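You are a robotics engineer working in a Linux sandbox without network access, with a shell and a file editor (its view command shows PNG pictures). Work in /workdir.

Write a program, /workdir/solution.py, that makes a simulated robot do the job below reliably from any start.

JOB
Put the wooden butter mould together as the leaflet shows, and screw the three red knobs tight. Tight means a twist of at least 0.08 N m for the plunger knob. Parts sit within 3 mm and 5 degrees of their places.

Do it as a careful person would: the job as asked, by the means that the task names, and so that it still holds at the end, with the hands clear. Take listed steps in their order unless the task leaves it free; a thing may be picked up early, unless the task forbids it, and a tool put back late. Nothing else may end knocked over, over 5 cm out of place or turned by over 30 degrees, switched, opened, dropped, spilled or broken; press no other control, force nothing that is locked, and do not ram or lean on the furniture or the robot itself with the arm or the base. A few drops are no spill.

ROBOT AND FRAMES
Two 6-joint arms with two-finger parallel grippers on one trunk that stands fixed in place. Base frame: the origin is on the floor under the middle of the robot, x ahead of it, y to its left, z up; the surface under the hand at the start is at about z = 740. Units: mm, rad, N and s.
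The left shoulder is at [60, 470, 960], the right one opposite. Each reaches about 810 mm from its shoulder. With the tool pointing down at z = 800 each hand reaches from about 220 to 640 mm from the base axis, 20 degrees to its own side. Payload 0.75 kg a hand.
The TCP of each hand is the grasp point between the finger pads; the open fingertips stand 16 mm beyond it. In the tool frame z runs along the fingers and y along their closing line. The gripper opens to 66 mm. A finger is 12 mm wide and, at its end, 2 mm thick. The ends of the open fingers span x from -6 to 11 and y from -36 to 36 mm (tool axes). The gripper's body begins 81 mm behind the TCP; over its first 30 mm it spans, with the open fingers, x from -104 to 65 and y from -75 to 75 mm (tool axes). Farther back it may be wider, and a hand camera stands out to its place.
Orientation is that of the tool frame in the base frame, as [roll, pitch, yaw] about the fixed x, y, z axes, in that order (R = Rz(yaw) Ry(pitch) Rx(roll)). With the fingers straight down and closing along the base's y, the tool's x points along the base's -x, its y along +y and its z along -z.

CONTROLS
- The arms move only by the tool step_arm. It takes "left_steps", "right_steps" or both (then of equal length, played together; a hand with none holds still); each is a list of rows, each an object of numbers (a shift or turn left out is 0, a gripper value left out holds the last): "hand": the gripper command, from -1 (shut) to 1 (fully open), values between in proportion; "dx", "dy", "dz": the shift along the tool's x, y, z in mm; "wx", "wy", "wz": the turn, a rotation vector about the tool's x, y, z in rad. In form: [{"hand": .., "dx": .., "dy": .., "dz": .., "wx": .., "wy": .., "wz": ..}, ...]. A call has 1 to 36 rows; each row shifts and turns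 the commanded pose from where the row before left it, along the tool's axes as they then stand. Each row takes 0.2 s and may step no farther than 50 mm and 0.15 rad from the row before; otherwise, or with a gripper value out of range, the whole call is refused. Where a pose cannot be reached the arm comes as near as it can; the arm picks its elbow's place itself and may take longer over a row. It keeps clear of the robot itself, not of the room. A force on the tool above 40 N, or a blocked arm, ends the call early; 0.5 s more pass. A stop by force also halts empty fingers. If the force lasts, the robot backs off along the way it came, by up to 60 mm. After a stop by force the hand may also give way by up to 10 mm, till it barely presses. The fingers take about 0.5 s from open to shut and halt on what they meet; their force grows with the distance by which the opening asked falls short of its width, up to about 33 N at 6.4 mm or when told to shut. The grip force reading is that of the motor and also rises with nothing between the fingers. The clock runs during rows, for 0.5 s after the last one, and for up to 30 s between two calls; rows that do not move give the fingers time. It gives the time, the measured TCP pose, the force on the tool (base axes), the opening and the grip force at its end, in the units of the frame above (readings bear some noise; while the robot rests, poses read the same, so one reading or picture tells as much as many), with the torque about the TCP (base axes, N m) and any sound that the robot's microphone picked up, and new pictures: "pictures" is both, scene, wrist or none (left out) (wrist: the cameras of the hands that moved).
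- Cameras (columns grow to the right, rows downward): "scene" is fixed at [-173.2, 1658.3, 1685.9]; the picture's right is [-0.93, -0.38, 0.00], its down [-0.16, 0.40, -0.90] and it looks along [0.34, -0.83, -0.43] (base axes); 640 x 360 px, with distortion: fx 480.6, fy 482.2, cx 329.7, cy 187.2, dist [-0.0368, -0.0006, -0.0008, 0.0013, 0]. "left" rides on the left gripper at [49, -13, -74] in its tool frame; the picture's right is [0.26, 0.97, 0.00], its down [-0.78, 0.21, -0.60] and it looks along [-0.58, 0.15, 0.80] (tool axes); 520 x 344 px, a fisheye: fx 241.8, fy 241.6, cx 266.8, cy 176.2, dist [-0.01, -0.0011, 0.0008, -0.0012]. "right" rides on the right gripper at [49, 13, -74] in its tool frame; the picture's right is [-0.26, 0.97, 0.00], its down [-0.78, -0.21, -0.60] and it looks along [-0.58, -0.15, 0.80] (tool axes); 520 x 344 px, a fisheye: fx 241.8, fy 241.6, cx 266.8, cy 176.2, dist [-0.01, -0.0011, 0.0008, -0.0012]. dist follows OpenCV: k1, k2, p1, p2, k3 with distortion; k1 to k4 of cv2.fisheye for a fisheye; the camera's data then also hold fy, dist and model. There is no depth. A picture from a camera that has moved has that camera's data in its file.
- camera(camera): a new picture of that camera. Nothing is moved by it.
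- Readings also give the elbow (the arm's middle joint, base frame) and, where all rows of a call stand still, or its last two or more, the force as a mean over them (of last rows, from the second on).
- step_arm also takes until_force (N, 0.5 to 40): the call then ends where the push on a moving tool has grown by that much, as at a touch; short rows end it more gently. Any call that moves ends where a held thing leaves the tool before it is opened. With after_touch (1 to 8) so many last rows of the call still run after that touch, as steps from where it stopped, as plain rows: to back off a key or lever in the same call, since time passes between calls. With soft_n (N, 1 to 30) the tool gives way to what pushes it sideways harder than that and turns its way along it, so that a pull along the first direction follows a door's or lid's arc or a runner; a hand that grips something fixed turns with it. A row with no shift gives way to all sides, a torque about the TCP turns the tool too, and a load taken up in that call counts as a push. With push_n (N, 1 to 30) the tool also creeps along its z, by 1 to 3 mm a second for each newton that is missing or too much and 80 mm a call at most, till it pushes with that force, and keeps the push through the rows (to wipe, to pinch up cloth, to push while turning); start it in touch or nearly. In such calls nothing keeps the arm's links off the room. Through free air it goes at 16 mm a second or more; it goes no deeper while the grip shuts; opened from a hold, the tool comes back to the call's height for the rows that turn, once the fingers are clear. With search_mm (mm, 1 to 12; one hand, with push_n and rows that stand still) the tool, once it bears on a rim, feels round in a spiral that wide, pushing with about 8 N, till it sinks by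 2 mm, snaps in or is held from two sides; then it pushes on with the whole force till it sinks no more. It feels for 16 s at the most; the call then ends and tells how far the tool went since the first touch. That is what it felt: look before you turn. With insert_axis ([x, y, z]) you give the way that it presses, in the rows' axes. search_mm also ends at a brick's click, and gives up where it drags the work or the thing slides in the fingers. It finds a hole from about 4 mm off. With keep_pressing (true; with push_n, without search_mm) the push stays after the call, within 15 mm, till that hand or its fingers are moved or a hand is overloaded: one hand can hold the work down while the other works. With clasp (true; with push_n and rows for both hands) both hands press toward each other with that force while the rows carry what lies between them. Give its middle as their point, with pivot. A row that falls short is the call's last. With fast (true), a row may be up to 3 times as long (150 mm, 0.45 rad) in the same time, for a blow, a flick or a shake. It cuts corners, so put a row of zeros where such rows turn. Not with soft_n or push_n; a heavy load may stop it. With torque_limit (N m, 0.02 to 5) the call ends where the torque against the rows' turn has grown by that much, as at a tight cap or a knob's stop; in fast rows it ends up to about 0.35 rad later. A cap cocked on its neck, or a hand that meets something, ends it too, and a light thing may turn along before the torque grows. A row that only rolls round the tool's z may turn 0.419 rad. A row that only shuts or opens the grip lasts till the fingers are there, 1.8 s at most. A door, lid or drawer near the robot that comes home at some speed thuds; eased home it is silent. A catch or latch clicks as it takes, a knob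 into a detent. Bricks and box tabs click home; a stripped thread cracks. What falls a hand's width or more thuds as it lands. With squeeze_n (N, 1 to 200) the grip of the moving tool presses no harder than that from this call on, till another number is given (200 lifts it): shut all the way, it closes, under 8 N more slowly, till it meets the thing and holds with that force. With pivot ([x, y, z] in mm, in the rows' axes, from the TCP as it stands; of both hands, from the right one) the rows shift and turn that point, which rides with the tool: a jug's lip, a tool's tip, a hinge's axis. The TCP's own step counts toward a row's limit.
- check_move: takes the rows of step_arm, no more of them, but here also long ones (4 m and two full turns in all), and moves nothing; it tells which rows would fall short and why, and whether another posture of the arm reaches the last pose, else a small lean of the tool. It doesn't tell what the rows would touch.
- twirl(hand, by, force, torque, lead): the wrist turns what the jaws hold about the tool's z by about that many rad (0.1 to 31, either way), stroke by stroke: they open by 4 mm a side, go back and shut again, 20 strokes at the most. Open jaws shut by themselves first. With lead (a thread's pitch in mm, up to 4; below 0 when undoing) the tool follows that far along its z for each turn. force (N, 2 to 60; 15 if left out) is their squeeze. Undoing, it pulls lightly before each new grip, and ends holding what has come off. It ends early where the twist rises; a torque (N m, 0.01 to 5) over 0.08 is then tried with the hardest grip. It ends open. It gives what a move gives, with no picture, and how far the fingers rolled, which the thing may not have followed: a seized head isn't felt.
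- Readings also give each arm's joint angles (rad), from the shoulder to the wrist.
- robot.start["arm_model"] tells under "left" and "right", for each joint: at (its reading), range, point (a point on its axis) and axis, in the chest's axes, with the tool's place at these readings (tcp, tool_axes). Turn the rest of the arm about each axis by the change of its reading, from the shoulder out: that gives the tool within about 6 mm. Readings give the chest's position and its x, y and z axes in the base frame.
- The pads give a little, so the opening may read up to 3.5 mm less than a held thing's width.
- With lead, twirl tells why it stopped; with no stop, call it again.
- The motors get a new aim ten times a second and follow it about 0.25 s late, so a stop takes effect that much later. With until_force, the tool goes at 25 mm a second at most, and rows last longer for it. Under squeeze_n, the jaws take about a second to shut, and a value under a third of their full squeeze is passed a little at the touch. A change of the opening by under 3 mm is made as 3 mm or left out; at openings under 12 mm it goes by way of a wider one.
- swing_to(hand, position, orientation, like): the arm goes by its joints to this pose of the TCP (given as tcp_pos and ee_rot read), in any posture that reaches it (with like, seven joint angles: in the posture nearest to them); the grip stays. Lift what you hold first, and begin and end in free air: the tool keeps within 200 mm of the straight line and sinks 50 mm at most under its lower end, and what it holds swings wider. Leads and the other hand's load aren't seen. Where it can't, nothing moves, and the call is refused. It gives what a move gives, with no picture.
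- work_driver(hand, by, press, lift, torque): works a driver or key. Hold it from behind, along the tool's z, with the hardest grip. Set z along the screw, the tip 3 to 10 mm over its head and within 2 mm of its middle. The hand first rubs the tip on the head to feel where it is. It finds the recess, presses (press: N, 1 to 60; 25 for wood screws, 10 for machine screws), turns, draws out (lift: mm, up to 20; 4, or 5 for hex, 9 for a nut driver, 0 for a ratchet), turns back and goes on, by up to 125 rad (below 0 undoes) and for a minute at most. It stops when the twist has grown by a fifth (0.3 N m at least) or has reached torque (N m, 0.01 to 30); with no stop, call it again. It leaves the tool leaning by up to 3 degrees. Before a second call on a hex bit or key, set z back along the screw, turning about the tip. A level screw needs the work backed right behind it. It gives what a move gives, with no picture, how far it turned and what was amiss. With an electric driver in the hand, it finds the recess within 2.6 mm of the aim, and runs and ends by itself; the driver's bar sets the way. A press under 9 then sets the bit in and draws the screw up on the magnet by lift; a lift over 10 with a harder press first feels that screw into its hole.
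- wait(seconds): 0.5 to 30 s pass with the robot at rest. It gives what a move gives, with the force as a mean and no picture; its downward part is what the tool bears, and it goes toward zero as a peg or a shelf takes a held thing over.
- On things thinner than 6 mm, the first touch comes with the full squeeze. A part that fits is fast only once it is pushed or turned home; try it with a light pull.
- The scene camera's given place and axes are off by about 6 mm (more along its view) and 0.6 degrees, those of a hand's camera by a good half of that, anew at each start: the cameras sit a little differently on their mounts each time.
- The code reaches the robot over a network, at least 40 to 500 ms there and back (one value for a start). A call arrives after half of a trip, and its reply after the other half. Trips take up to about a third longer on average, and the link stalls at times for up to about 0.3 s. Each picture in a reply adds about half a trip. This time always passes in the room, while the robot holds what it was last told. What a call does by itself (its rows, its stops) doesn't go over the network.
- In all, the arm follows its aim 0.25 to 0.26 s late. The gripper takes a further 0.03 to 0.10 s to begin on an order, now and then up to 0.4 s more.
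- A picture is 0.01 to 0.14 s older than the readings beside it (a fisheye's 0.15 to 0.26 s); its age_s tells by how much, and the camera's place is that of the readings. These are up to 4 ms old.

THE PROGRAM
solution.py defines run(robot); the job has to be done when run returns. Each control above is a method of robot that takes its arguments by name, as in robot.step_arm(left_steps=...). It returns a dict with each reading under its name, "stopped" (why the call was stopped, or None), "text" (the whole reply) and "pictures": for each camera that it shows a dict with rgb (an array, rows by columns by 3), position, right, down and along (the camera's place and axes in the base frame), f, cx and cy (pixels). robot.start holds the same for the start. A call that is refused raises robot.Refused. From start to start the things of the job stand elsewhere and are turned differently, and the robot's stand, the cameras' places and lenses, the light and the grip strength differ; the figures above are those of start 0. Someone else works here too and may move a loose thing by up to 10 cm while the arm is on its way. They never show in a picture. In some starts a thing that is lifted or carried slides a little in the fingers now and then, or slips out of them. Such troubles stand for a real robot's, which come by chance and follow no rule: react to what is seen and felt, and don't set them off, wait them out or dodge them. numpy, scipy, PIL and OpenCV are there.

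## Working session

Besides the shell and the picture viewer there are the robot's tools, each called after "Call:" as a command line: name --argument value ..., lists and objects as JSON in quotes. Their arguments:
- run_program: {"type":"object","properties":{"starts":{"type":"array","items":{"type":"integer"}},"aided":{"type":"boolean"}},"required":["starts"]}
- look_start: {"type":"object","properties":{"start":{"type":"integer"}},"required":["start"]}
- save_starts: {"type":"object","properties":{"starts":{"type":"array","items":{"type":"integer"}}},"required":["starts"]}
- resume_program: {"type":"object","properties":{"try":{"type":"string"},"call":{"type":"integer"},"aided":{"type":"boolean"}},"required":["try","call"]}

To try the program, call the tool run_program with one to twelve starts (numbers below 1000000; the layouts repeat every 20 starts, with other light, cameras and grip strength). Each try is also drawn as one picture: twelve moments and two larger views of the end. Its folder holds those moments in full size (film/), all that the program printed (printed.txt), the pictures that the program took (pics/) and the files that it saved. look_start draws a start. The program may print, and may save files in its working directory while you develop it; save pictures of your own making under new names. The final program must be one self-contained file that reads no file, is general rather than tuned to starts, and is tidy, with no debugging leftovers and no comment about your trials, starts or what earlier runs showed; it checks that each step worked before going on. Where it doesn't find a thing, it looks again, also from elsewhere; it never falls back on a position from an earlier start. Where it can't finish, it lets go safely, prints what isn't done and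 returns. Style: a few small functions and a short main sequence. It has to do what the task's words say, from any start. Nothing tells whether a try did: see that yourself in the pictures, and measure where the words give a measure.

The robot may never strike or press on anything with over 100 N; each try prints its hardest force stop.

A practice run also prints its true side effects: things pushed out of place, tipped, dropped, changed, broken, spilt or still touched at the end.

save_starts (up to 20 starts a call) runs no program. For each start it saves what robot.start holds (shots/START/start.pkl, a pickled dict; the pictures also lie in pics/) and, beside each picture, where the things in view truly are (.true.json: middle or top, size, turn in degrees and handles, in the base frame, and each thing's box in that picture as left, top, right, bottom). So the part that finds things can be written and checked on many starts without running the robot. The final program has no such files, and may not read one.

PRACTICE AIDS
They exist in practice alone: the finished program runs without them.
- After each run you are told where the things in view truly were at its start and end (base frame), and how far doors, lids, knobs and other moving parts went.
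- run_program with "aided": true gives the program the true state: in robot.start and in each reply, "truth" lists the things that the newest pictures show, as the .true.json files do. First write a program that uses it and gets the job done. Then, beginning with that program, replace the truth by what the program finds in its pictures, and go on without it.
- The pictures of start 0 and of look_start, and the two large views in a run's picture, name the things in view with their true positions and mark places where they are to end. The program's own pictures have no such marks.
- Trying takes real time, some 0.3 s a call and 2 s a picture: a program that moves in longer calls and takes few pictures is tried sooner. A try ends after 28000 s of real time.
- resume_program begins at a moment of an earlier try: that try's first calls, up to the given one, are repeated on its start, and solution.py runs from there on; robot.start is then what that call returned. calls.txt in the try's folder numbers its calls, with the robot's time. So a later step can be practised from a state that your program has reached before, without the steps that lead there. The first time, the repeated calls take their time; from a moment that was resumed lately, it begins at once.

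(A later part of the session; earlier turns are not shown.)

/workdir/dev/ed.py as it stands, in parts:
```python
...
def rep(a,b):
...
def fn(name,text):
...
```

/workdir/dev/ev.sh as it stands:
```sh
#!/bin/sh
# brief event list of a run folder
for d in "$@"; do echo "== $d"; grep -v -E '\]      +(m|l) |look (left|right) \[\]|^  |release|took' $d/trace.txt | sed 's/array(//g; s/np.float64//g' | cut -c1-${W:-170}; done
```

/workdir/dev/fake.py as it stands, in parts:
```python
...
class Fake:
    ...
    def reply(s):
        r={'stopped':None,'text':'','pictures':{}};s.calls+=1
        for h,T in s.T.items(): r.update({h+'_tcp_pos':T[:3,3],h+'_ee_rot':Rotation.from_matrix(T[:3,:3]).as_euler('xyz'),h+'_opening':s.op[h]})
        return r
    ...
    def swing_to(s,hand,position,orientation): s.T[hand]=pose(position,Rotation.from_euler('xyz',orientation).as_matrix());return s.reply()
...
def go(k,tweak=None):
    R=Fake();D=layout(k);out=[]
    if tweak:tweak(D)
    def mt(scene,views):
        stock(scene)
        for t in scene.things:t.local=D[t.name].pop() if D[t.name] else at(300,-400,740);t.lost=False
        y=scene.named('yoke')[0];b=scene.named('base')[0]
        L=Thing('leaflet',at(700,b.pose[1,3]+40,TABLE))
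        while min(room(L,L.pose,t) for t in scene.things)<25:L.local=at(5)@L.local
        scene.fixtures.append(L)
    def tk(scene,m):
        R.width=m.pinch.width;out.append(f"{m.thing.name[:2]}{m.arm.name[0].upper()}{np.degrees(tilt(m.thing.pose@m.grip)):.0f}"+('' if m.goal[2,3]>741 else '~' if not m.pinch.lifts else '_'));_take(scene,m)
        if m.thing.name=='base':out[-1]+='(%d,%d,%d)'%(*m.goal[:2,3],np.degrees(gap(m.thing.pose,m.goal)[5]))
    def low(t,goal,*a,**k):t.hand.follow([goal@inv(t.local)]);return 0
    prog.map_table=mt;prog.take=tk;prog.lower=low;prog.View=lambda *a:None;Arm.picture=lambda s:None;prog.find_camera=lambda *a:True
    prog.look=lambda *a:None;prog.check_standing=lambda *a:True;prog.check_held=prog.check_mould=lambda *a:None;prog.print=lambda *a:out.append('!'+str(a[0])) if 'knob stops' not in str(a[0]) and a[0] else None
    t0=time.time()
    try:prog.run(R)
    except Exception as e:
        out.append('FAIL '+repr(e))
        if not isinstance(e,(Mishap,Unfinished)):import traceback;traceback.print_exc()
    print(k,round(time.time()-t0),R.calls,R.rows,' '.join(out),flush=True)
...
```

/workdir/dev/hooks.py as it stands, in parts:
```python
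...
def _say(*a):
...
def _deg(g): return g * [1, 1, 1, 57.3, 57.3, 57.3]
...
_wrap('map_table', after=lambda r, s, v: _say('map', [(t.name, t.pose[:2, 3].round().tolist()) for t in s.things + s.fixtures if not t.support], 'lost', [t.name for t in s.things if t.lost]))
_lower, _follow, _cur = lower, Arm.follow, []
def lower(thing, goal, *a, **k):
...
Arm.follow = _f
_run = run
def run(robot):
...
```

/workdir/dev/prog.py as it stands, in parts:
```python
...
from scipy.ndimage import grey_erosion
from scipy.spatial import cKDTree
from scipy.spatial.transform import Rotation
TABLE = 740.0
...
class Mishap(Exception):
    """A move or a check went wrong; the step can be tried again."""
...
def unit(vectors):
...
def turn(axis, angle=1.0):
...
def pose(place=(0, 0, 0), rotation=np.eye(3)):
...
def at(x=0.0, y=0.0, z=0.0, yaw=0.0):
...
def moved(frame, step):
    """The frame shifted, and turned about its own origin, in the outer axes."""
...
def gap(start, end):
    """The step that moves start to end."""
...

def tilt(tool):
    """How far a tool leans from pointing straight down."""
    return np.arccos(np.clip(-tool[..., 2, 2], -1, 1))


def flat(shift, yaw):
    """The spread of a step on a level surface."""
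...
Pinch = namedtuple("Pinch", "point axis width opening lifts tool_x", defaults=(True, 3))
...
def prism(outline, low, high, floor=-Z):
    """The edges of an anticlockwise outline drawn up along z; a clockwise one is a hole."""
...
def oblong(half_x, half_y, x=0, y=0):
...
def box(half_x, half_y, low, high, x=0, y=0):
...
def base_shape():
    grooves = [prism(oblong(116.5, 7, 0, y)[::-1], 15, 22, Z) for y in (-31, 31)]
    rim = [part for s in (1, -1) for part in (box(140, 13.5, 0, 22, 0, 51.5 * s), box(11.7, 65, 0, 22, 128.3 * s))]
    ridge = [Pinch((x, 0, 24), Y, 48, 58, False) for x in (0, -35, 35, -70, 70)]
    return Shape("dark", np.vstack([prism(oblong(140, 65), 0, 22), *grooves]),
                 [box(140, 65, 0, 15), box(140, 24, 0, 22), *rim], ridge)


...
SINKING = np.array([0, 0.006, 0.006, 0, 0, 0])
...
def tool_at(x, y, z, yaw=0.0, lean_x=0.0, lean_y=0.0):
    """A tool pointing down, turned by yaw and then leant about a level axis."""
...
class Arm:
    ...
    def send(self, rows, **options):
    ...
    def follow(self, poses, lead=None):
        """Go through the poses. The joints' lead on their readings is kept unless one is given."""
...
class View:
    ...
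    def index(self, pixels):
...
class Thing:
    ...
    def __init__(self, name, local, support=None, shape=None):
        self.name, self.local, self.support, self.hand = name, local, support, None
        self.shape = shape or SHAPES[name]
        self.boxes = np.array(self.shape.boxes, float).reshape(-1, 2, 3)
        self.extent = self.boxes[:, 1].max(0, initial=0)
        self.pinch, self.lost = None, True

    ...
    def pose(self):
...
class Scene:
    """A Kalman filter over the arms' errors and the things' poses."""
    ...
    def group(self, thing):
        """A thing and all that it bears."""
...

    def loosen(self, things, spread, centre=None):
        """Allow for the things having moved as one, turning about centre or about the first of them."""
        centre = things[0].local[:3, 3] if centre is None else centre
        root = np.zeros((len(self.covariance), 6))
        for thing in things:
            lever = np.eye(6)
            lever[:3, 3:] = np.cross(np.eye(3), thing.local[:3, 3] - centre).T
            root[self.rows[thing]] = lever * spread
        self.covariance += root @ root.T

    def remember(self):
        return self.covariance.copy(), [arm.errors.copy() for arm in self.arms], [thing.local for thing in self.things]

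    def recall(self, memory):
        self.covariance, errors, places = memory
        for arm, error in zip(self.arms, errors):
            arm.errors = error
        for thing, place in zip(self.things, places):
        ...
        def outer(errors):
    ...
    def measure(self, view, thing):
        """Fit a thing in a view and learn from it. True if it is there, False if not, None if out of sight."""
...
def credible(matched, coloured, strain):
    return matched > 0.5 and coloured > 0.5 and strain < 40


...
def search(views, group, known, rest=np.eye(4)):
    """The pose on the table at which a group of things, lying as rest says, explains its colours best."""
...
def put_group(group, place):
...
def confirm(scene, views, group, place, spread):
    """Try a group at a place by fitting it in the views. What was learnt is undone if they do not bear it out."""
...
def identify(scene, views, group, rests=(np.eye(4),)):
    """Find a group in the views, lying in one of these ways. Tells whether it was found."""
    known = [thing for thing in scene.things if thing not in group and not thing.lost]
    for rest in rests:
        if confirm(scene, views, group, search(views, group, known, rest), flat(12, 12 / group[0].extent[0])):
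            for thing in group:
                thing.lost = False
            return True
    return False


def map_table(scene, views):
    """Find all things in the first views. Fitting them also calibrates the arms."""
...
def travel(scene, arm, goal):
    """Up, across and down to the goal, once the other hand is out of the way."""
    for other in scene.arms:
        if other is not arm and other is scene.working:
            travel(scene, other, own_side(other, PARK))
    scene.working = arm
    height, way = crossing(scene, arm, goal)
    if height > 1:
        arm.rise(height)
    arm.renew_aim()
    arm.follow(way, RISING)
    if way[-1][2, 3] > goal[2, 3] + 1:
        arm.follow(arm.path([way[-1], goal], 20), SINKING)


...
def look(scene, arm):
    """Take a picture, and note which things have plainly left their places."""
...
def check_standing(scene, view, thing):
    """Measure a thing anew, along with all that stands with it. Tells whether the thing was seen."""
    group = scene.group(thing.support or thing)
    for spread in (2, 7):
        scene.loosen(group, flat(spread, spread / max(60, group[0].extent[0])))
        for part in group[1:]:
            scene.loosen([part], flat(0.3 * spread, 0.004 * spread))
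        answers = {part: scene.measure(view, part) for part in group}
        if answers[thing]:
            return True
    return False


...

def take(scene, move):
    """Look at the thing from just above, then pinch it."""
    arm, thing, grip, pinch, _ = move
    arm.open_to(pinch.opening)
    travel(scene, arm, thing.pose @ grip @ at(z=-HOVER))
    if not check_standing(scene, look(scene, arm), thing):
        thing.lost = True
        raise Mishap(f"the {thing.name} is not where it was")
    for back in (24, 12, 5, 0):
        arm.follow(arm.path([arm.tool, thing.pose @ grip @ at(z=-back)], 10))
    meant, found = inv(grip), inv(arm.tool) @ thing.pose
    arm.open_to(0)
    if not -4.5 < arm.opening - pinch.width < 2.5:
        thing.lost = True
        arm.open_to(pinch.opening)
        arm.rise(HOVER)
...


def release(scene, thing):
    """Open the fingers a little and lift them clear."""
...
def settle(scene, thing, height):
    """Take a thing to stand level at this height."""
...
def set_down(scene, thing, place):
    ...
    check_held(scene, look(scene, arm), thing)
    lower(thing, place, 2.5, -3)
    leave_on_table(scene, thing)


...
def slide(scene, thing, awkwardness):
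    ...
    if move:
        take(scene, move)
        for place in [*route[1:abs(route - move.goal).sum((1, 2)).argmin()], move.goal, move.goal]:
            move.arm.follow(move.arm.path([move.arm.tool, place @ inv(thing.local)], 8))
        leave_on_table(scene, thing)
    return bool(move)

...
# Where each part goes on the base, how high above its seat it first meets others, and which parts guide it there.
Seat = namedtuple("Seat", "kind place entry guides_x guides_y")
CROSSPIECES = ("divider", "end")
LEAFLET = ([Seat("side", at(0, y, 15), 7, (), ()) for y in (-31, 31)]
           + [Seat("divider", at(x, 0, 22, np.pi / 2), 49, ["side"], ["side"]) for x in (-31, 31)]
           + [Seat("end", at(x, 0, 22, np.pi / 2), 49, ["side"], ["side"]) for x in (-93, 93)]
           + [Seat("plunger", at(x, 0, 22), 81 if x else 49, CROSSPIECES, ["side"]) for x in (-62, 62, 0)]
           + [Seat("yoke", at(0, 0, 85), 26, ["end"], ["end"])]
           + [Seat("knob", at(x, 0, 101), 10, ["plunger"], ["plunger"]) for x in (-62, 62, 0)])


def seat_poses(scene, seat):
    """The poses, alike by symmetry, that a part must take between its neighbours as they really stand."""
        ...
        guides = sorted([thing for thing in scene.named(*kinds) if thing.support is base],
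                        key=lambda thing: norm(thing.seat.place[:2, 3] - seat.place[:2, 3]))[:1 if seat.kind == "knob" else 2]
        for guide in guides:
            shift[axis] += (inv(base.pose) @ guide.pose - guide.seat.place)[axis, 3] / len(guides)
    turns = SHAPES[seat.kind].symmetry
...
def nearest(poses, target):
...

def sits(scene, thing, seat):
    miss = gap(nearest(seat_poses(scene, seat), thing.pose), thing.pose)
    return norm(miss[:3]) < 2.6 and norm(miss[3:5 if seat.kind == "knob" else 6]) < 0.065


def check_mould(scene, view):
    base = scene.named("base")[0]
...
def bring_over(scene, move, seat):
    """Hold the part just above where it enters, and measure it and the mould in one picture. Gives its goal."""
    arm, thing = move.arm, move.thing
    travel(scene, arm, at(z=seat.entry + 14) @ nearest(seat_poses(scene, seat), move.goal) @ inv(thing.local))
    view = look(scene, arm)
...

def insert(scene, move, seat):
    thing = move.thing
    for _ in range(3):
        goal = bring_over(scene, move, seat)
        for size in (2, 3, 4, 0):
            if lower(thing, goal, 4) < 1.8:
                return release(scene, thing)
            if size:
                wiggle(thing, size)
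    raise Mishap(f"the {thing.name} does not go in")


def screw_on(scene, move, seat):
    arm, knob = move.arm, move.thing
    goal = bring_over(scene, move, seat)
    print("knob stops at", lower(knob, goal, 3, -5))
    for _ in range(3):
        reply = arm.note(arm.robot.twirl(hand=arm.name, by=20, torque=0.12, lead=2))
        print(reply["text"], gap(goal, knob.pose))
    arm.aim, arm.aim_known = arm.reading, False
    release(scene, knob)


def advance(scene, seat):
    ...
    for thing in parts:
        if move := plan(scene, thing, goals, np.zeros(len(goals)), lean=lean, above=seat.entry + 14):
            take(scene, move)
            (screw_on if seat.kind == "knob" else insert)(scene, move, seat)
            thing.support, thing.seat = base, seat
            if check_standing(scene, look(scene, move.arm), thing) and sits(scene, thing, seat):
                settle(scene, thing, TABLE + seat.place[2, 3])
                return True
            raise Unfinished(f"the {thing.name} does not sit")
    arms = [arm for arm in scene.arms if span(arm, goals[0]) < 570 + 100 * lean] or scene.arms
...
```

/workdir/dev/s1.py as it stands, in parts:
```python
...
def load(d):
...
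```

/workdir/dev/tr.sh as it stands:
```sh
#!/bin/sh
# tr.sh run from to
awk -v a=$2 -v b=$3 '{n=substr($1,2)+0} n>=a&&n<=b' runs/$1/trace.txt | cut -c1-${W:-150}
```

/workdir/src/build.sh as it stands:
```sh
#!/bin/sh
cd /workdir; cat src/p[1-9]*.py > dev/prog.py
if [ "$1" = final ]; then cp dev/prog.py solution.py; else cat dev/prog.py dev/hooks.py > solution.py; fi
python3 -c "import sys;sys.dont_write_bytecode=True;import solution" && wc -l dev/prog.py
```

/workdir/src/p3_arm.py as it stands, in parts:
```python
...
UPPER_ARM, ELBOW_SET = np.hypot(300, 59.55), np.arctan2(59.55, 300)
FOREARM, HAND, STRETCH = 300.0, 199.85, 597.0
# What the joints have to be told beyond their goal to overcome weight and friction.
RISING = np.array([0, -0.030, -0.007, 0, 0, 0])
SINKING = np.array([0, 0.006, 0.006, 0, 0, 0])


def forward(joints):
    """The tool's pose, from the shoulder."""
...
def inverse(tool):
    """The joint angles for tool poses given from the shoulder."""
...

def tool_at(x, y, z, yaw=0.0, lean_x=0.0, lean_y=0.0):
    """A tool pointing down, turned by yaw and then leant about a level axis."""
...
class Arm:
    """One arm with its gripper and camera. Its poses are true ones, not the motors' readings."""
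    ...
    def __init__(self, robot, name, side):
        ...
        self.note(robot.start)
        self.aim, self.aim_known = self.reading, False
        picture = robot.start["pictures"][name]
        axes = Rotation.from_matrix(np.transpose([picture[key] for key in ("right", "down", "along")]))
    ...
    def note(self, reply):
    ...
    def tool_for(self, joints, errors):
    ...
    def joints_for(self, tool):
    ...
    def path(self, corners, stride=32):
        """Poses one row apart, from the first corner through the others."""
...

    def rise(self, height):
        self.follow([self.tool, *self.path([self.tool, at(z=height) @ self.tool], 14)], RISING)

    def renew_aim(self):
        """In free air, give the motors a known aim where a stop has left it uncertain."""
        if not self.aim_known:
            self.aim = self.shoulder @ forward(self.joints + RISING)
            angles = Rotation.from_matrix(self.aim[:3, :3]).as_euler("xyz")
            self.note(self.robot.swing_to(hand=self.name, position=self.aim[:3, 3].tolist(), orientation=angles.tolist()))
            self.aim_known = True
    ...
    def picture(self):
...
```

View /workdir/dev/m.png

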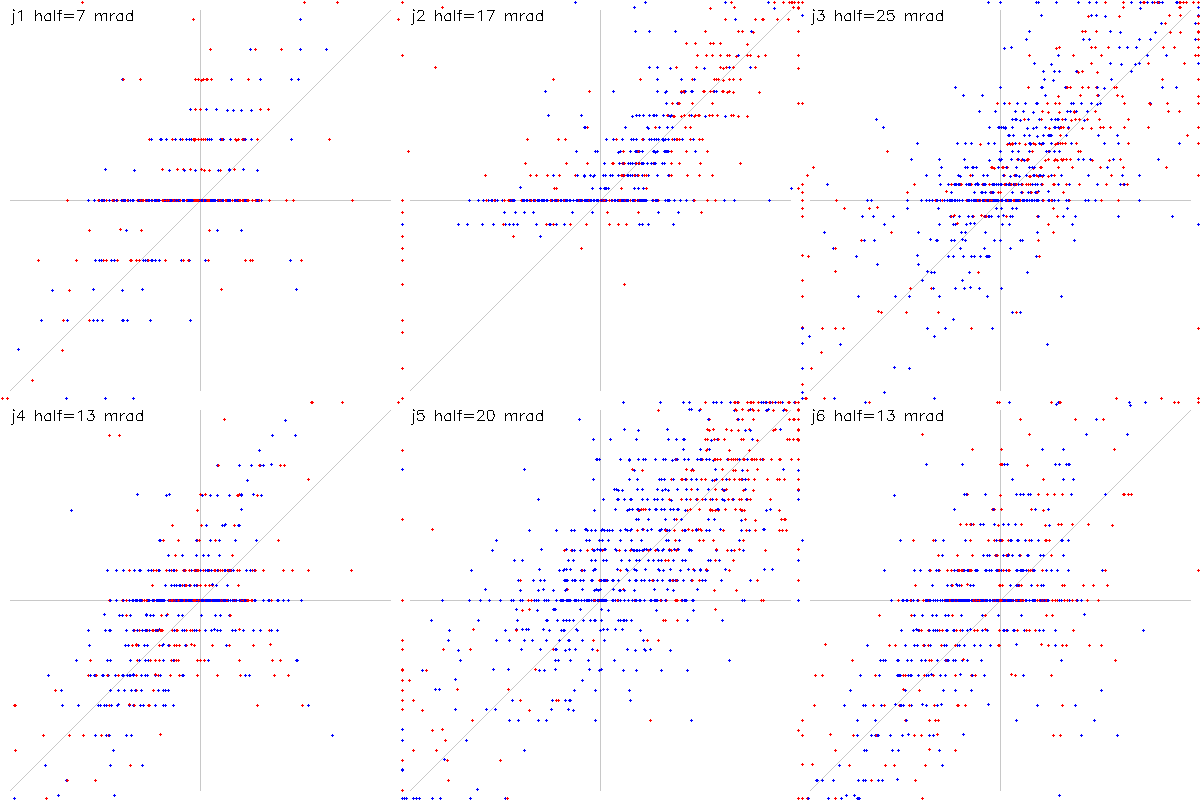

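```bash
cd /workdir; cat dev/prog.py > solution.py; cat >> solution.py <<'E'
def run(robot):
    import pickle
    s=Scene(robot);arm=s.arms[1];out={}
    for name,rows in [('z.01',[{'dz':.01}]),('z.1',[{'dz':.1}]),('z.3',[{'dz':.3}]),('z.6',[{'dz':.6}]),('z1',[{'dz':1.}]),('z2',[{'dz':2.}]),('z5',[{'dz':5.}]),
        ('10x.2',[{'dz':.2}]*10),('4x.5',[{'dz':.5}]*4),('z2+0',[{'dz':2.},{'dz':0.}]),('z2+.05',[{'dz':2.},{'dz':.05}]),('wz.5',[{'wz':.0005}]),('wz2',[{'wz':.002}]),('wz8',[{'wz':.008}])]:
        travel(s,arm,tool_at(520,-400,1000));arm.follow([tool_at(520,-400,980)],SINKING);Q=[arm.joints]
        for i in range(20): arm.send(rows);Q.append(arm.joints)
        out[name]=np.array(Q);arm.aim_known=False;arm.aim=arm.reading
    pickle.dump(out,open('out.pkl','wb'));print(' '*3000)
E
```

```text
(no output)
```

Call:
run_program --starts '[0]' --aided true

```text
start 0: the program ran to its end; ended at 357 s after 322 calls; force stops 0; side effects: none; picture: runs/013_start0/film.png
truly, at the start (base frame, mm): mould base middle [441.0, 52.0, 751.0], turned -115.0 degrees; mould side middle [506.0, 407.0, 776.0], turned -92.0 degrees; mould side middle [548.0, 406.0, 776.0], turned -92.0 degrees; mould divider middle [454.0, -195.0, 772.0], turned -90.0 degrees; mould divider middle [498.0, -195.0, 772.0], turned -90.0 degrees; mould end middle [542.0, -195.0, 788.0], turned -90.0 degrees; mould end middle [586.0, -195.0, 788.0], turned -90.0 degrees; butter plunger middle [776.0, 238.0, 785.0], turned 130.0 degrees; butter plunger middle [744.0, 402.0, 785.0], turned 43.0 degrees; butter plunger middle [265.0, 278.0, 785.0], turned 157.0 degrees; mould yoke middle [636.0, 101.0, 746.0], turned 80.0 degrees; plunger knob middle [325.0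, -223.0, 753.0], turned 53.0 degrees; plunger knob middle [404.0, -339.0, 753.0], turned 37.0 degrees; plunger knob middle [654.0, -72.0, 753.0], turned 169.0 degrees; short draining rack middle [520.0, -195.0, 750.0], turned -90.0 degrees
truly, at the end (base frame, mm): mould base middle [441.0, 52.0, 751.0], turned -115.0 degrees; mould side middle [506.0, 407.0, 776.0], turned -92.0 degrees; mould side middle [548.0, 406.0, 776.0], turned -92.0 degrees; mould divider middle [454.0, -195.0, 772.0], turned -90.0 degrees; mould divider middle [498.0, -195.0, 772.0], turned -90.0 degrees; mould end middle [542.0, -195.0, 788.0], turned -90.0 degrees; mould end middle [586.0, -195.0, 788.0], turned -90.0 degrees; butter plunger middle [776.0, 238.0, 785.0], turned 130.0 degrees; butter plunger middle [744.0, 402.0, 785.0], turned 43.0 degrees; butter plunger middle [265.0, 278.0, 785.0], turned 157.0 degrees; mould yoke middle [636.0, 101.0, 746.0], turned 80.0 degrees; plunger knob middle [325.0, -223.0, 753.0], turned 53.0 degrees; plunger knob middle [404.0, -339.0, 753.0], turned 37.0 degrees; plunger knob middle [654.0, -72.0, 753.0], turned 169.0 degrees; short draining rack middle [520.0, -195.0, 750.0], turned -90.0 degrees
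```

```bash
cd /workdir/dev; cat > fr5.py <<'E'
from dv import *
D=pickle.load(open(sorted(glob.glob('../runs/*/out.pkl'))[-1],'rb'))
for k,Q in D.items():
    d=np.diff(Q,axis=0)*1e3;P=np.array([gap(forward(Q[0]),forward(q)) for q in Q])*[1,1,1,1e3,1e3,1e3];t=np.arange(21)
    r=P-np.c_[t,t*0+1]@np.polyfit(t,P,1)
    print(k,'dq sd',d.std(0),'cart resid',r.std(0),'ac',((r[1:]*r[:-1]).mean(0)/r.var(0))[3:]);
    if k in('z.3','z1','z2','z5','wz2'):print('   j6',((Q[:,5]-Q[0,5])*1e3).round().astype(int))
E
python3 fr5.py 2>/dev/null
```

```text
z.01 dq sd [0.   0.   0.87 0.   1.31 0.  ] cart resid [0.05 0.01 0.24 0.06 0.39 0.  ] ac [-0.01 -0.01 -0.01]
z.1 dq sd [0.   0.48 0.   0.44 0.22 0.44] cart resid [0.05 0.08 0.26 0.43 0.73 0.34] ac [ 0.09  0.75 -0.01]
z.3 dq sd [0.44 1.06 1.32 0.   1.12 0.  ] cart resid [0.14 0.19 0.59 0.15 0.99 0.4 ] ac [ 0.16  0.16 -0.01]
   j6 [0 0 0 0 0 0 0 0 0 0 0 0 0 0 0 0 0 0 0 0 0]
z.6 dq sd [0.44 1.57 1.76 0.   1.55 0.  ] cart resid [0.42 0.31 0.75 0.27 1.77 0.58] ac [0.39 0.39 0.72]
z1 dq sd [0.44 1.03 2.15 0.   1.66 0.44] cart resid [0.36 0.25 0.6  0.19 1.23 0.  ] ac [0.24 0.25 0.68]
   j6 [ 0  0  0  0  0  0  0  0  0  0  0  0  0 -2 -2 -2 -2 -2 -2 -2 -2]
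z2 dq sd [0.   1.38 2.27 0.   1.4  0.  ] cart resid [0.31 0.05 0.54 0.15 1.02 0.  ] ac [-0.07 -0.07  0.53]
   j6 [0 0 0 0 0 0 0 0 0 0 0 0 0 0 0 0 0 0 0 0 0]
z5 dq sd [0.   2.08 3.33 0.   2.19 0.  ] cart resid [0.41 0.06 0.45 0.18 1.16 0.  ] ac [0.04 0.02 0.45]
   j6 [0 0 0 0 0 0 0 0 0 0 0 0 0 0 0 0 0 0 0 0 0]
10x.2 dq sd [0.   1.66 2.68 0.   1.75 0.  ] cart resid [0.51 0.08 0.7  0.29 1.91 0.  ] ac [0.03 0.03 0.13]
4x.5 dq sd [0.44 2.01 2.69 0.   2.02 0.44] cart resid [0.31 0.25 0.61 0.22 1.39 0.58] ac [-0.08 -0.07  0.43]
z2+0 dq sd [0.   1.41 2.11 0.   1.65 0.  ] cart resid [0.33 0.05 0.64 0.23 1.5  0.  ] ac [-0.09 -0.09  0.22]
z2+.05 dq sd [0.44 1.8  3.58 0.   2.38 0.44] cart resid [0.57 0.22 0.81 0.24 1.61 0.  ] ac [-0.02 -0.01 -0.01]
wz.5 dq sd [0.   0.48 1.12 0.   1.32 1.06] cart resid [0.09 0.01 0.39 0.12 0.56 1.71] ac [0.67 0.57 0.82]
wz2 dq sd [0.   0.63 1.58 0.84 1.71 2.28] cart resid [0.14 0.16 0.69 0.78 0.69 1.74] ac [0.13 0.38 0.01]
   j6 [  0   0   0  -5  -5  -5  -5  -9  -9 -11 -14 -14 -18 -18 -19 -19 -25 -25 -28 -28 -35]
wz8 dq sd [0.99 0.87 0.78 1.73 0.44 4.75] cart resid [0.27 0.65 0.68 1.27 1.52 2.71] ac [ 0.09  0.36 -0.4 ]
```

```bash
cd /workdir; cat dev/prog.py > solution.py; cat >> solution.py <<'E'
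def run(robot):
    import pickle
    s=Scene(robot);arm=s.arms[1];out={}
    T=[(f'wy{e}',[{'dz':2.,'wy':e*1e-3}]) for e in(.001,.3,1,2,4,8)]+[(f'wz{e}',[{'dz':2.,'wz':e*1e-3}]) for e in(.3,1,4,16)]
    T+=[('8x wy.5',[{'dz':.25,'wy':.0005}]*8),('4x wy1',[{'dz':.5,'wy':.001}]*4),('wy4,z',[{'dz':1.,'wy':.004},{'dz':1.}]),('8x wz.5',[{'dz':.25,'wz':.0005}]*8),('wz4,z',[{'dz':1.,'wz':.004},{'dz':1.}]),
        ('dy1',[{'dz':2.,'dy':1.}]),('dy.3',[{'dz':2.,'dy':.3}]),('wx2',[{'dz':2.,'wx':.002}]),('tiny',[{'dz':2.,'dx':.01,'dy':.01,'wx':1e-5,'wy':1e-5,'wz':1e-5}])]
    for name,rows in T:
        travel(s,arm,tool_at(520,-400,1000));arm.follow([tool_at(520,-400,980)],SINKING);Q=[arm.joints]
        for i in range(20): arm.send(rows);Q.append(arm.joints)
        out[name]=np.array(Q);arm.aim_known=False;arm.aim=arm.reading
    pickle.dump(out,open('out.pkl','wb'));print(' '*3000)
E
sed -i "s/if k in(.*):print.*/if k in('wy2','wy4','wz4','wx2','dy1'):print('    ',np.diff(P[:,{'wy':4,'wz':5,'wx':3,'dy':1}[k[:2]]]).round(1).tolist())/" dev/fr5.py
```

```text
(no output)
```

Call:
run_program --starts '[0]' --aided true

```text
start 0: the program ran to its end; ended at 484 s after 437 calls; force stops 0; side effects: none; picture: runs/014_start0/film.png
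truly, at the start (base frame, mm): mould base middle [441.0, 52.0, 751.0], turned -115.0 degrees; mould side middle [506.0, 407.0, 776.0], turned -92.0 degrees; mould side middle [548.0, 406.0, 776.0], turned -92.0 degrees; mould divider middle [454.0, -195.0, 772.0], turned -90.0 degrees; mould divider middle [498.0, -195.0, 772.0], turned -90.0 degrees; mould end middle [542.0, -195.0, 788.0], turned -90.0 degrees; mould end middle [586.0, -195.0, 788.0], turned -90.0 degrees; butter plunger middle [776.0, 238.0, 785.0], turned 130.0 degrees; butter plunger middle [744.0, 402.0, 785.0], turned 43.0 degrees; butter plunger middle [265.0, 278.0, 785.0], turned 157.0 degrees; mould yoke middle [636.0, 101.0, 746.0], turned 80.0 degrees; plunger knob middle [325.0, -223.0, 753.0], turned 53.0 degrees; plunger knob middle [404.0, -339.0, 753.0], turned 37.0 degrees; plunger knob middle [654.0, -72.0, 753.0], turned 169.0 degrees; short draining rack middle [520.0, -195.0, 750.0], turned -90.0 degrees
truly, at the end (base frame, mm): mould base middle [441.0, 52.0, 751.0], turned -115.0 degrees; mould side middle [506.0, 407.0, 776.0], turned -92.0 degrees; mould side middle [548.0, 406.0, 776.0], turned -92.0 degrees; mould divider middle [454.0, -195.0, 772.0], turned -90.0 degrees; mould divider middle [498.0, -195.0, 772.0], turned -90.0 degrees; mould end middle [542.0, -195.0, 788.0], turned -90.0 degrees; mould end middle [586.0, -195.0, 788.0], turned -90.0 degrees; butter plunger middle [776.0, 238.0, 785.0], turned 130.0 degrees; butter plunger middle [744.0, 402.0, 785.0], turned 43.0 degrees; butter plunger middle [265.0, 278.0, 785.0], turned 157.0 degrees; mould yoke middle [636.0, 101.0, 746.0], turned 80.0 degrees; plunger knob middle [325.0, -223.0, 753.0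], turned 53.0 degrees; plunger knob middle [404.0, -339.0, 753.0], turned 37.0 degrees; plunger knob middle [654.0, -72.0, 753.0], turned 169.0 degrees; short draining rack middle [520.0, -195.0, 750.0], turned -90.0 degrees
```

```bash
cd /workdir/dev; python3 fr5.py 2>/dev/null
```

```text
wy0.001 dq sd [0.44 1.8  2.64 0.   1.97 0.  ] cart resid [0.35 0.27 0.41 0.21 1.34 0.54] ac [0.07 0.07 0.7 ]
wy0.3 dq sd [0.   1.5  2.33 0.   1.79 0.44] cart resid [0.32 0.05 0.59 0.16 0.98 0.5 ] ac [0.09 0.06 0.49]
wy1 dq sd [0.   2.58 2.48 0.   2.41 0.  ] cart resid [0.43 0.06 0.96 0.43 2.84 0.  ] ac [0.37 0.37 0.35]
wy2 dq sd [0.   3.26 2.99 0.   2.71 0.  ] cart resid [0.55 0.08 1.09 0.36 2.4  0.01] ac [0.2  0.2  0.49]
     [2.0, -1.0, -0.0, 8.9, -1.0, 1.0, 1.0, 5.9, 2.0, -0.0, -0.0, 6.9, -0.0, -1.0, 2.0, 6.9, 0.0, -1.0, -2.0, 3.0]
wy4 dq sd [0.44 2.83 1.55 1.5  2.11 0.44] cart resid [0.56 0.17 0.9  1.36 2.79 0.55] ac [ 0.52  0.32 -0.01]
     [6.9, 2.0, 4.9, 2.0, 6.9, 1.0, -0.0, 4.9, 5.7, 3.0, 5.9, 0.0, 6.9, 6.9, 3.0, 3.0, 3.0, 6.9, 4.0, 11.6]
wy8 dq sd [0.77 1.99 2.32 2.09 2.23 0.77] cart resid [0.52 0.27 0.76 1.96 2.66 0.4 ] ac [0.41 0.44 0.09]
wz0.3 dq sd [0.6  1.62 2.87 0.44 2.62 1.28] cart resid [0.28 0.37 0.55 0.56 1.43 1.83] ac [0.61 0.01 0.77]
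wz1 dq sd [0.   1.47 3.23 0.44 2.61 1.35] cart resid [0.35 0.1  0.53 0.66 1.89 1.19] ac [0.82 0.58 0.34]
wz4 dq sd [0.77 2.18 3.4  1.41 3.26 3.69] cart resid [0.38 0.44 0.7  1.17 2.78 2.36] ac [ 0.31  0.42 -0.01]
     [6.3, 0.0, 5.0, 5.0, 2.0, 2.0, 6.3, 0.4, 2.4, 13.0, 0.0, 4.0, 2.0, 8.6, 0.4, 3.0, 5.0, 6.0, 3.0, 8.5]
wz16 dq sd [0.63 2.   3.34 1.52 3.53 4.29] cart resid [0.39 0.25 0.82 1.3  1.93 2.65] ac [ 0.26  0.02 -0.23]
8x wy.5 dq sd [0.63 2.76 4.2  0.48 3.65 0.  ] cart resid [0.59 0.3  1.03 0.49 3.34 0.85] ac [0.32 0.17 0.64]
4x wy1 dq sd [0.48 2.65 2.57 1.5  2.85 0.87] cart resid [0.35 0.18 1.19 1.54 2.98 1.06] ac [0.6  0.18 0.58]
wy4,z dq sd [0.44 3.23 1.74 1.83 1.8  0.48] cart resid [0.3  0.19 0.84 1.78 2.43 0.28] ac [ 0.53 -0.07  0.63]
8x wz.5 dq sd [1.08 1.36 2.59 1.09 1.79 3.29] cart resid [0.38 0.39 0.75 1.03 1.42 2.19] ac [0.41 0.35 0.22]
wz4,z dq sd [0.77 2.35 2.54 1.3  2.7  2.64] cart resid [0.4  0.47 0.81 1.64 2.63 2.21] ac [0.78 0.18 0.29]
dy1 dq sd [1.03 1.88 3.52 0.   2.09 1.15] cart resid [0.58 0.42 0.92 0.32 1.89 0.88] ac [0.16 0.19 0.49]
     [-0.8, -1.7, -0.5, -1.0, -0.8, -1.0, -0.4, -1.8, -1.0, -1.4, -1.0, -0.9, -0.2, -0.1, -1.8, -1.5, -1.0, -0.9, -1.4, -0.8]
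dy.3 dq sd [0.86 1.36 2.47 0.   2.04 1.07] cart resid [0.5  0.37 0.49 0.14 0.86 0.82] ac [-0.02 -0.07  0.53]
wx2 dq sd [1.19 1.4  3.3  2.31 2.83 1.12] cart resid [0.33 0.51 0.78 2.22 1.54 0.76] ac [0.4  0.39 0.18]
     [0.1, -0.1, 0.1, 5.2, 0.6, -0.3, 0.0, 4.0, 0.8, 3.8, 7.0, 0.3, 0.3, 2.8, -0.0, -0.5, 6.4, 0.0, -0.2, 0.3]
tiny dq sd [0.   1.77 3.07 0.   1.81 0.  ] cart resid [0.47 0.07 0.67 0.17 1.08 0.  ] ac [-0.14 -0.14  0.15]
```

```bash
cd /workdir/src
PYTHONPATH=../dev python3 - <<'E'
from ed import *
rep('from scipy.spatial import cKDTree','from scipy.optimize import lsq_linear\nfrom scipy.spatial import cKDTree')
rep('''# What the joints have to be told beyond their goal to overcome weight and friction.
RISING = np.array([0, -0.030, -0.007, 0, 0, 0])
SINKING = np.array([0, 0.006, 0.006, 0, 0, 0])
''','''STICKY = np.array([False, True, True, False, False, False])
''')
rep('def tool_at(','''def lead_for(joints, heading):
    """What the joints have to be told beyond their goal to overcome weight and friction."""
    load = (np.sin(joints[1] + ELBOW_SET) + np.sin(joints[1] + joints[2])) / 2
    return (heading * (2, 10 + 12 * load, 7, 2, 3, 2) - (0, 25 * load, 4, 0, 0, 0)) / 1000


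def tool_at(''')
rep('self.aim, self.aim_known = self.reading, False\n        picture','self.aim, self.aim_known, self.heading = self.reading, False, np.zeros(6)\n        picture')
fn('send','''
    def call(self, control, **arguments):
        return self.note(getattr(self.robot, control)(**arguments))

    def lose_aim(self):
        self.aim, self.aim_known, self.heading = self.reading, False, np.zeros(6)

    def send(self, rows, **options):
        for first in range(0, len(rows), 36):
            reply = self.call("step_arm", **{self.name + "_steps": rows[first:first + 36]}, **options)
            if reply["stopped"] or "out of reach" in reply["text"]:
                self.lose_aim()
                raise Mishap(f"the {self.name} arm stopped: {reply['stopped'] or 'out of reach'}")
        return reply
''')
rep('self.aim, self.aim_known, self.heading = self.reading, False, np.zeros(6)\n        picture','self.lose_aim()\n        picture')
fn('follow','''
    def drive(self, aims):
        """Give the joints these aims, one after the other."""
        rows = []
        for joints in aims:
            step = gap(self.aim, self.shoulder @ forward(joints))
            count = int(max(norm(step[:3]) / 48, norm(step[3:]) / 0.145)) + 1
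            for _ in range(count):
                own = (step / count).reshape(2, 3) @ self.aim[:3, :3]
                rows.append(dict(zip(("dx", "dy", "dz", "wx", "wy", "wz"), own.ravel().tolist())))
                self.aim = moved(self.aim, step / count)
        self.send(rows)

    def follow(self, poses):
        """Go through the poses, taking up the shoulder's friction wherever it has to turn back."""
        postures, aims = [self.joints, *self.joints_for(poses)], []
        for last, joints in zip(postures, postures[1:]):
            before, self.heading = self.heading, np.where(abs(joints - last) > 0.002, np.sign(joints - last), self.heading)
            if self.heading[1] != before[1]:
                aims.append(last + lead_for(last, self.heading))
            aims.append(joints + lead_for(joints, self.heading))
        self.drive(aims)

    def creep(self, tip, step, way):
        """Move a frame on the tool by a short step. Shoulder and elbow only turn as they would along the way."""
        heading = np.sign(self.joints_for(at(*way) @ self.tool) - self.joints)
        kept = inverse(inv(self.shoulder) @ self.aim) - self.joints
        lead = np.where(STICKY & (heading != self.heading), lead_for(self.joints, heading), kept)
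        nudged = np.array([self.tool_for(self.joints + nudge, self.errors) for nudge in 1e-6 * np.eye(6)])
        weights = np.diag([1, 1, 1, 60, 60, 60.0])
        weights[:3, :3] -= 0.6 * np.outer(way, way)
        bounds = [np.where(STICKY & (heading == -sign), 0, sign) for sign in (-1, 1)]
        change = lsq_linear(weights @ gap(self.tool @ tip, nudged @ tip).T / 1e-6, weights @ step, bounds, "bvls").x
        self.heading = heading
        self.drive([self.joints + lead + change])
''')
fn('rise','''
    def rise(self, height):
        self.follow(self.path([self.tool, at(z=height) @ self.tool], 14))
''')
rep('self.joints + RISING)','self.joints + lead_for(self.joints, self.heading))')
rep('self.note(self.robot.swing_to(hand=self.name, position=self.aim[:3, 3].tolist(), orientation=angles.tolist()))','self.call("swing_to", hand=self.name, position=self.aim[:3, 3].tolist(), orientation=angles.tolist())')
rep('arm.follow(way, RISING)','arm.follow(way)')
rep('goal], 20), SINKING)','goal], 20))')
# geometry
rep('''prism(oblong(116.5, 7, 0, y)[::-1], 15, 22, Z)''','''prism(oblong(116.5, 7, 0, y)[::-1], 16, 23, Z)''')
rep('box(140, 13.5, 0, 22, 0, 51.5 * s), box(11.7, 65, 0, 22, 128.3 * s)','box(140, 13.5, 0, 23, 0, 51.5 * s), box(11.7, 65, 0, 23, 128.3 * s)')
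rep('Pinch((x, 0, 24), Y','Pinch((x, 0, 24.5), Y')
rep('prism(oblong(140, 65), 0, 22)','prism(oblong(140, 65), 0, 23)')
rep('[box(140, 65, 0, 15), box(140, 24, 0, 22), *rim]','[box(140, 65, 0, 16), box(140, 24, 0, 23), *rim]')
rep('coloured > 0.5 and','coloured > 0.35 and')
# pinning
rep('self.pinch, self.lost = None, True','self.place, self.pinch, self.lost = local, None, True')
fn('loosen','''
    def loosen(self, things, spread, centre=None):
        """Allow for the things having moved as one, turning about centre or about the first of them."""
        root = np.zeros((len(self.covariance), 6))
        for thing in things:
            root[self.rows[thing]] = lever(things[0].local[:3, 3] if centre is None else centre, thing.local) * spread
        self.covariance += root @ root.T

    def pin(self, thing, play):
        """Take a thing to be in its place on its support, but for some play."""
        thing.local = thing.support.local @ thing.place
        rows, source = self.rows[thing], self.rows[thing.support]
        link = lever(thing.support.local[:3, 3], thing.local)
        self.covariance[rows] = link @ self.covariance[source]
        self.covariance[:, rows] = self.covariance[:, source] @ link.T
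        self.loosen([thing], flat(play, play / 80))
''')
rep('def tilt(tool):','''def lever(centre, frame):
    """The matrix that makes a frame's own step of a step about centre."""
    result = np.eye(6)
    result[:3, 3:] = np.cross(np.eye(3), frame[:3, 3] - centre).T
    return result


def tilt(tool):''')
rep('scene.loosen([part], flat(0.3 * spread, 0.004 * spread))','scene.pin(part, 0.4 + 0.3 * spread)')
# handling
rep('''    for back in (24, 12, 5, 0):
        arm.follow(arm.path([arm.tool, thing.pose @ grip @ at(z=-back)], 10))
''','''    ease(arm, pose(), thing.pose @ grip, (thing.pose @ grip)[:3, 2], entry=8, press=8)
''')
rep('def take(scene, move):','''def ease(arm, tip, goal, way, entry, press=6.5, slack=1.2):
    """Ease a frame on the tool along a way to its goal, or until it bears on something. Gives how far short it is.

    Close to the entry, so far short of the goal, it only goes on while it is within slack of the line.
    """
    for count in range(80):
        step = gap(arm.tool @ tip, goal)
        short = step[:3] @ way
        if short < 0.7 or arm.bearing > press and count:
            break
        step[:3] -= short * way
        step[abs(step) < (0.2, 0.2, 0.2, 0.011, 0.011, 0.005)] = 0
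        astray = norm(step * (1, 1, 1, 0, 0, 110)) - slack - 0.01 * count
        if -2 < short - entry < 4:
            stride = 0.2 if astray > 0 else 2
        else:
            stride = 2 if astray > 1.2 else np.clip(abs(short - entry) / 2, 2, 7)
        step[:3] += min(stride, short) * way
        arm.creep(tip, step, way)
    return short


def take(scene, move):''')
fn('lower','''
def lower(thing, goal, entry=0, press=6.5, slack=1.2):
    return ease(thing.hand, thing.local, goal, -Z, entry, press, slack)
''')
fn('wiggle','')
rep('lower(thing, place, 2.5, -3)','lower(thing, at(z=-2) @ place, press=5.5, slack=4)')
rep('''        for place in [*route[1:abs(route - move.goal).sum((1, 2)).argmin()], move.goal, move.goal]:
            move.arm.follow(move.arm.path([move.arm.tool, place @ inv(thing.local)], 8))
''','''        route = route[:abs(route - move.goal).sum((1, 2)).argmin() + 1]
        for last, place in [*zip(route, route[1:]), route[-2:]]:
            move.arm.creep(pose(), gap(move.arm.tool, place @ inv(thing.local)), unit(gap(last @ move.grip, place @ move.grip)[:3]))
''')
rep('''Seat = namedtuple("Seat", "kind place entry guides_x guides_y")
CROSSPIECES = ("divider", "end")
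LEAFLET = ([Seat("side", at(0, y, 15), 7, (), ()) for y in (-31, 31)]
           + [Seat("divider", at(x, 0, 22, np.pi / 2), 49, ["side"], ["side"]) for x in (-31, 31)]
           + [Seat("end", at(x, 0, 22, np.pi / 2), 49, ["side"], ["side"]) for x in (-93, 93)]
           + [Seat("plunger", at(x, 0, 22), 81 if x else 49, CROSSPIECES, ["side"]) for x in (-62, 62, 0)]
           + [Seat("yoke", at(0, 0, 85), 26, ["end"], ["end"])]
           + [Seat("knob", at(x, 0, 101), 10, ["plunger"], ["plunger"]) for x in (-62, 62, 0)])
''','''Seat = namedtuple("Seat", "kind place hover entry guides_x guides_y")
CROSSPIECES = ("divider", "end")
LEAFLET = ([Seat("side", at(0, y, 16), 24, 7, (), ()) for y in (-31, 31)]
           + [Seat("divider", at(x, 0, 23, np.pi / 2), 62, 27, ["side"], ["side"]) for x in (-31, 31)]
           + [Seat("end", at(x, 0, 23, np.pi / 2), 62, 27, ["side"], ["side"]) for x in (-93, 93)]
           + [Seat("plunger", at(x, 0, 23), 92 if x else 66, 49, CROSSPIECES, ["side"]) for x in (-62, 62, 0)]
           + [Seat("yoke", at(0, 0, 86), 40, 18, ["end"], ["end"])]
           + [Seat("knob", at(x, 0, 102), 26, 10, ["plunger"], ["plunger"]) for x in (-62, 62, 0)])
''')
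rep('norm(thing.seat.place[:2, 3]','norm(thing.place[:2, 3]')
rep('guide.pose - guide.seat.place)','guide.pose - guide.place)')
fn('sits','''
def sits(scene, thing, seat):
    """Whether no corner of a thing is farther from where it belongs than can be told from a picture."""
    miss = gap(nearest(seat_poses(scene, seat), thing.pose), thing.pose)
    return norm(miss[:2]) < 4 and abs(miss[2]) + norm(miss[3:5] @ thing.pose[:2, 1::-1] * thing.extent[:2]) < 3.5
''')
rep('at(z=seat.entry + 14) @ nearest','at(z=seat.hover) @ nearest')
rep('above=seat.entry + 14','above=seat.hover')
fn('insert','''
def insert(scene, move, seat):
    """Lower a part into its seat. Where it catches, lift it and try again a little to one side."""
    thing = move.thing
    for attempt in range(8):
        aside = 0.55 * np.sqrt(max(0, attempt - 1)) * turn(Z, 2.4 * attempt) @ X
        if lower(thing, at(*aside) @ bring_over(scene, move, seat), seat.entry, 7 + attempt, 0.5) < 2.2:
            return release(scene, thing)
    raise Mishap(f"the {thing.name} does not go in")
''')
fn('screw_on','''
def screw_on(scene, move, seat):
    arm, knob = move.arm, move.thing
    goal = bring_over(scene, move, seat)
    print("knob stops at", lower(knob, goal, seat.entry, 6.5, 0.5))
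    for _ in range(3):
        reply = arm.call("twirl", hand=arm.name, by=20, torque=0.12, lead=2)
        print(gap(goal, knob.pose), arm.bearing)
    arm.lose_aim()
    release(scene, knob)
''')
rep('''            thing.support, thing.seat = base, seat
            if check_standing(scene, look(scene, move.arm), thing) and sits(scene, thing, seat):
                settle(scene, thing, TABLE + seat.place[2, 3])
                return True
''','''            view = look(scene, move.arm)
            check_mould(scene, view)
            if scene.measure(view, thing) and sits(scene, thing, seat):
                thing.support, thing.place = base, seat.place
                return True
''')
rep('''    for rest in rests:
        if confirm(scene, views, group, search(views, group, known, rest), flat(12, 12 / group[0].extent[0])):
            for thing in group:
                thing.lost = False
            return True
    return False
''','''    for rest in rests:
        place = search(views, group, known, rest)
        if confirm(scene, views, group, place, flat(12, 12 / group[0].extent[0])):
            for thing in group:
                thing.lost = False
            return True
    put_group(group, place)
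    return False
''')
E
sed -i "/_wrap('wiggle'/d" ../dev/hooks.py
python3 - <<'E'
s=open('/workdir/dev/hooks.py').read()
a=s.index('_lower, _follow');b=s.index('_run = run')
s=s[:a]+'''_ease, _creep, _cur = ease, Arm.creep, []
def ease(arm, tip, goal, *a, **k):
    _cur[:] = [tip, goal]; n = len(_R.log)
    try: r = _ease(arm, tip, goal, *a, **k); _say('  eased' if r < 2.2 else '  BLOCKED', round(r, 1), 'in', len(_R.log) - n, 'Fz', arm.bearing, _deg(gap(goal, arm.tool @ tip))); return r
    finally: _cur.clear()
def _f(arm, tip, step, way):
    goal = _cur[1] if _cur else moved(arm.tool @ tip, step); _creep(arm, tip, step, way)
    _say('       l', _deg(gap(goal, arm.tool @ tip)), 'Fz', arm.bearing, 'lead', (1e3 * (inverse(inv(arm.shoulder) @ arm.aim) - arm.joints)).round())
Arm.creep = _f
'''+s[b:]
open('/workdir/dev/hooks.py','w').write(s)
s=open('/workdir/dev/fake.py').read()
s=s.replace("h+'_opening':s.op[h]})","h+'_opening':s.op[h],h+'_ft_force':[0,0,0],h+'_joint angles':np.insert(inverse(at(-60,-470 if h=='left' else 470,-960)@T)*(-1,1,1,-1,1,-1),2,0)})")
s=s.replace("    def low(t,goal,*a,**k):t.hand.follow([goal@inv(t.local)]);return 0","    def low(arm,tip,goal,*a,**k):arm.follow(np.array([goal@inv(tip)]));return 0")
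s=s.replace("prog.lower=low;","prog.ease=low;prog.lead_for=lambda *a:np.zeros(6);Scene.measure=lambda *a:True;")
s=s.replace("if 'knob stops' not in str(a[0]) and a[0] else None","if isinstance(a[0],str) and 'knob stops' not in a[0] else None")
open('/workdir/dev/fake.py','w').write(s)
E
sed -i 's/|release|took/|release|took|eased/' ../dev/ev.sh
./build.sh; cd ../dev; python3 fake.py 0 7 13 4
```

```text
1373 dev/prog.py
0 15 263 1400 baL0~(309,-44,0) siL0 siL5 diR0 diR0 enR5 enR5 plL0 plL30_ plL15 plL55_ plL0 yoL20~ yoL0 knR0 knR0 knR40_ knR0
7 11 218 1173 baL0~(288,-23,0) siL0 siL0 diR0 diR0 enR5 enR0 plL0 plL10 plL25 yoL0 knR0 knR0 knR15_ knR0
13 17 259 1249 baL0~(332,-20,45) siL0 siL0 diR0 diR0 enR0 enR0 plL10 plL5 plL45_ plL0 yoL25~ yoL0 knR0 knR0 knR5_ knR0
4 15 253 1308 baL0~(344,-19,0) siL0 siL0 diR0 diR0 enR0 enR0 plL0 plL35_ plL15 plR50_ plR0 yoL0 knR0 knR5_ knR0 knR10_ knR0
```

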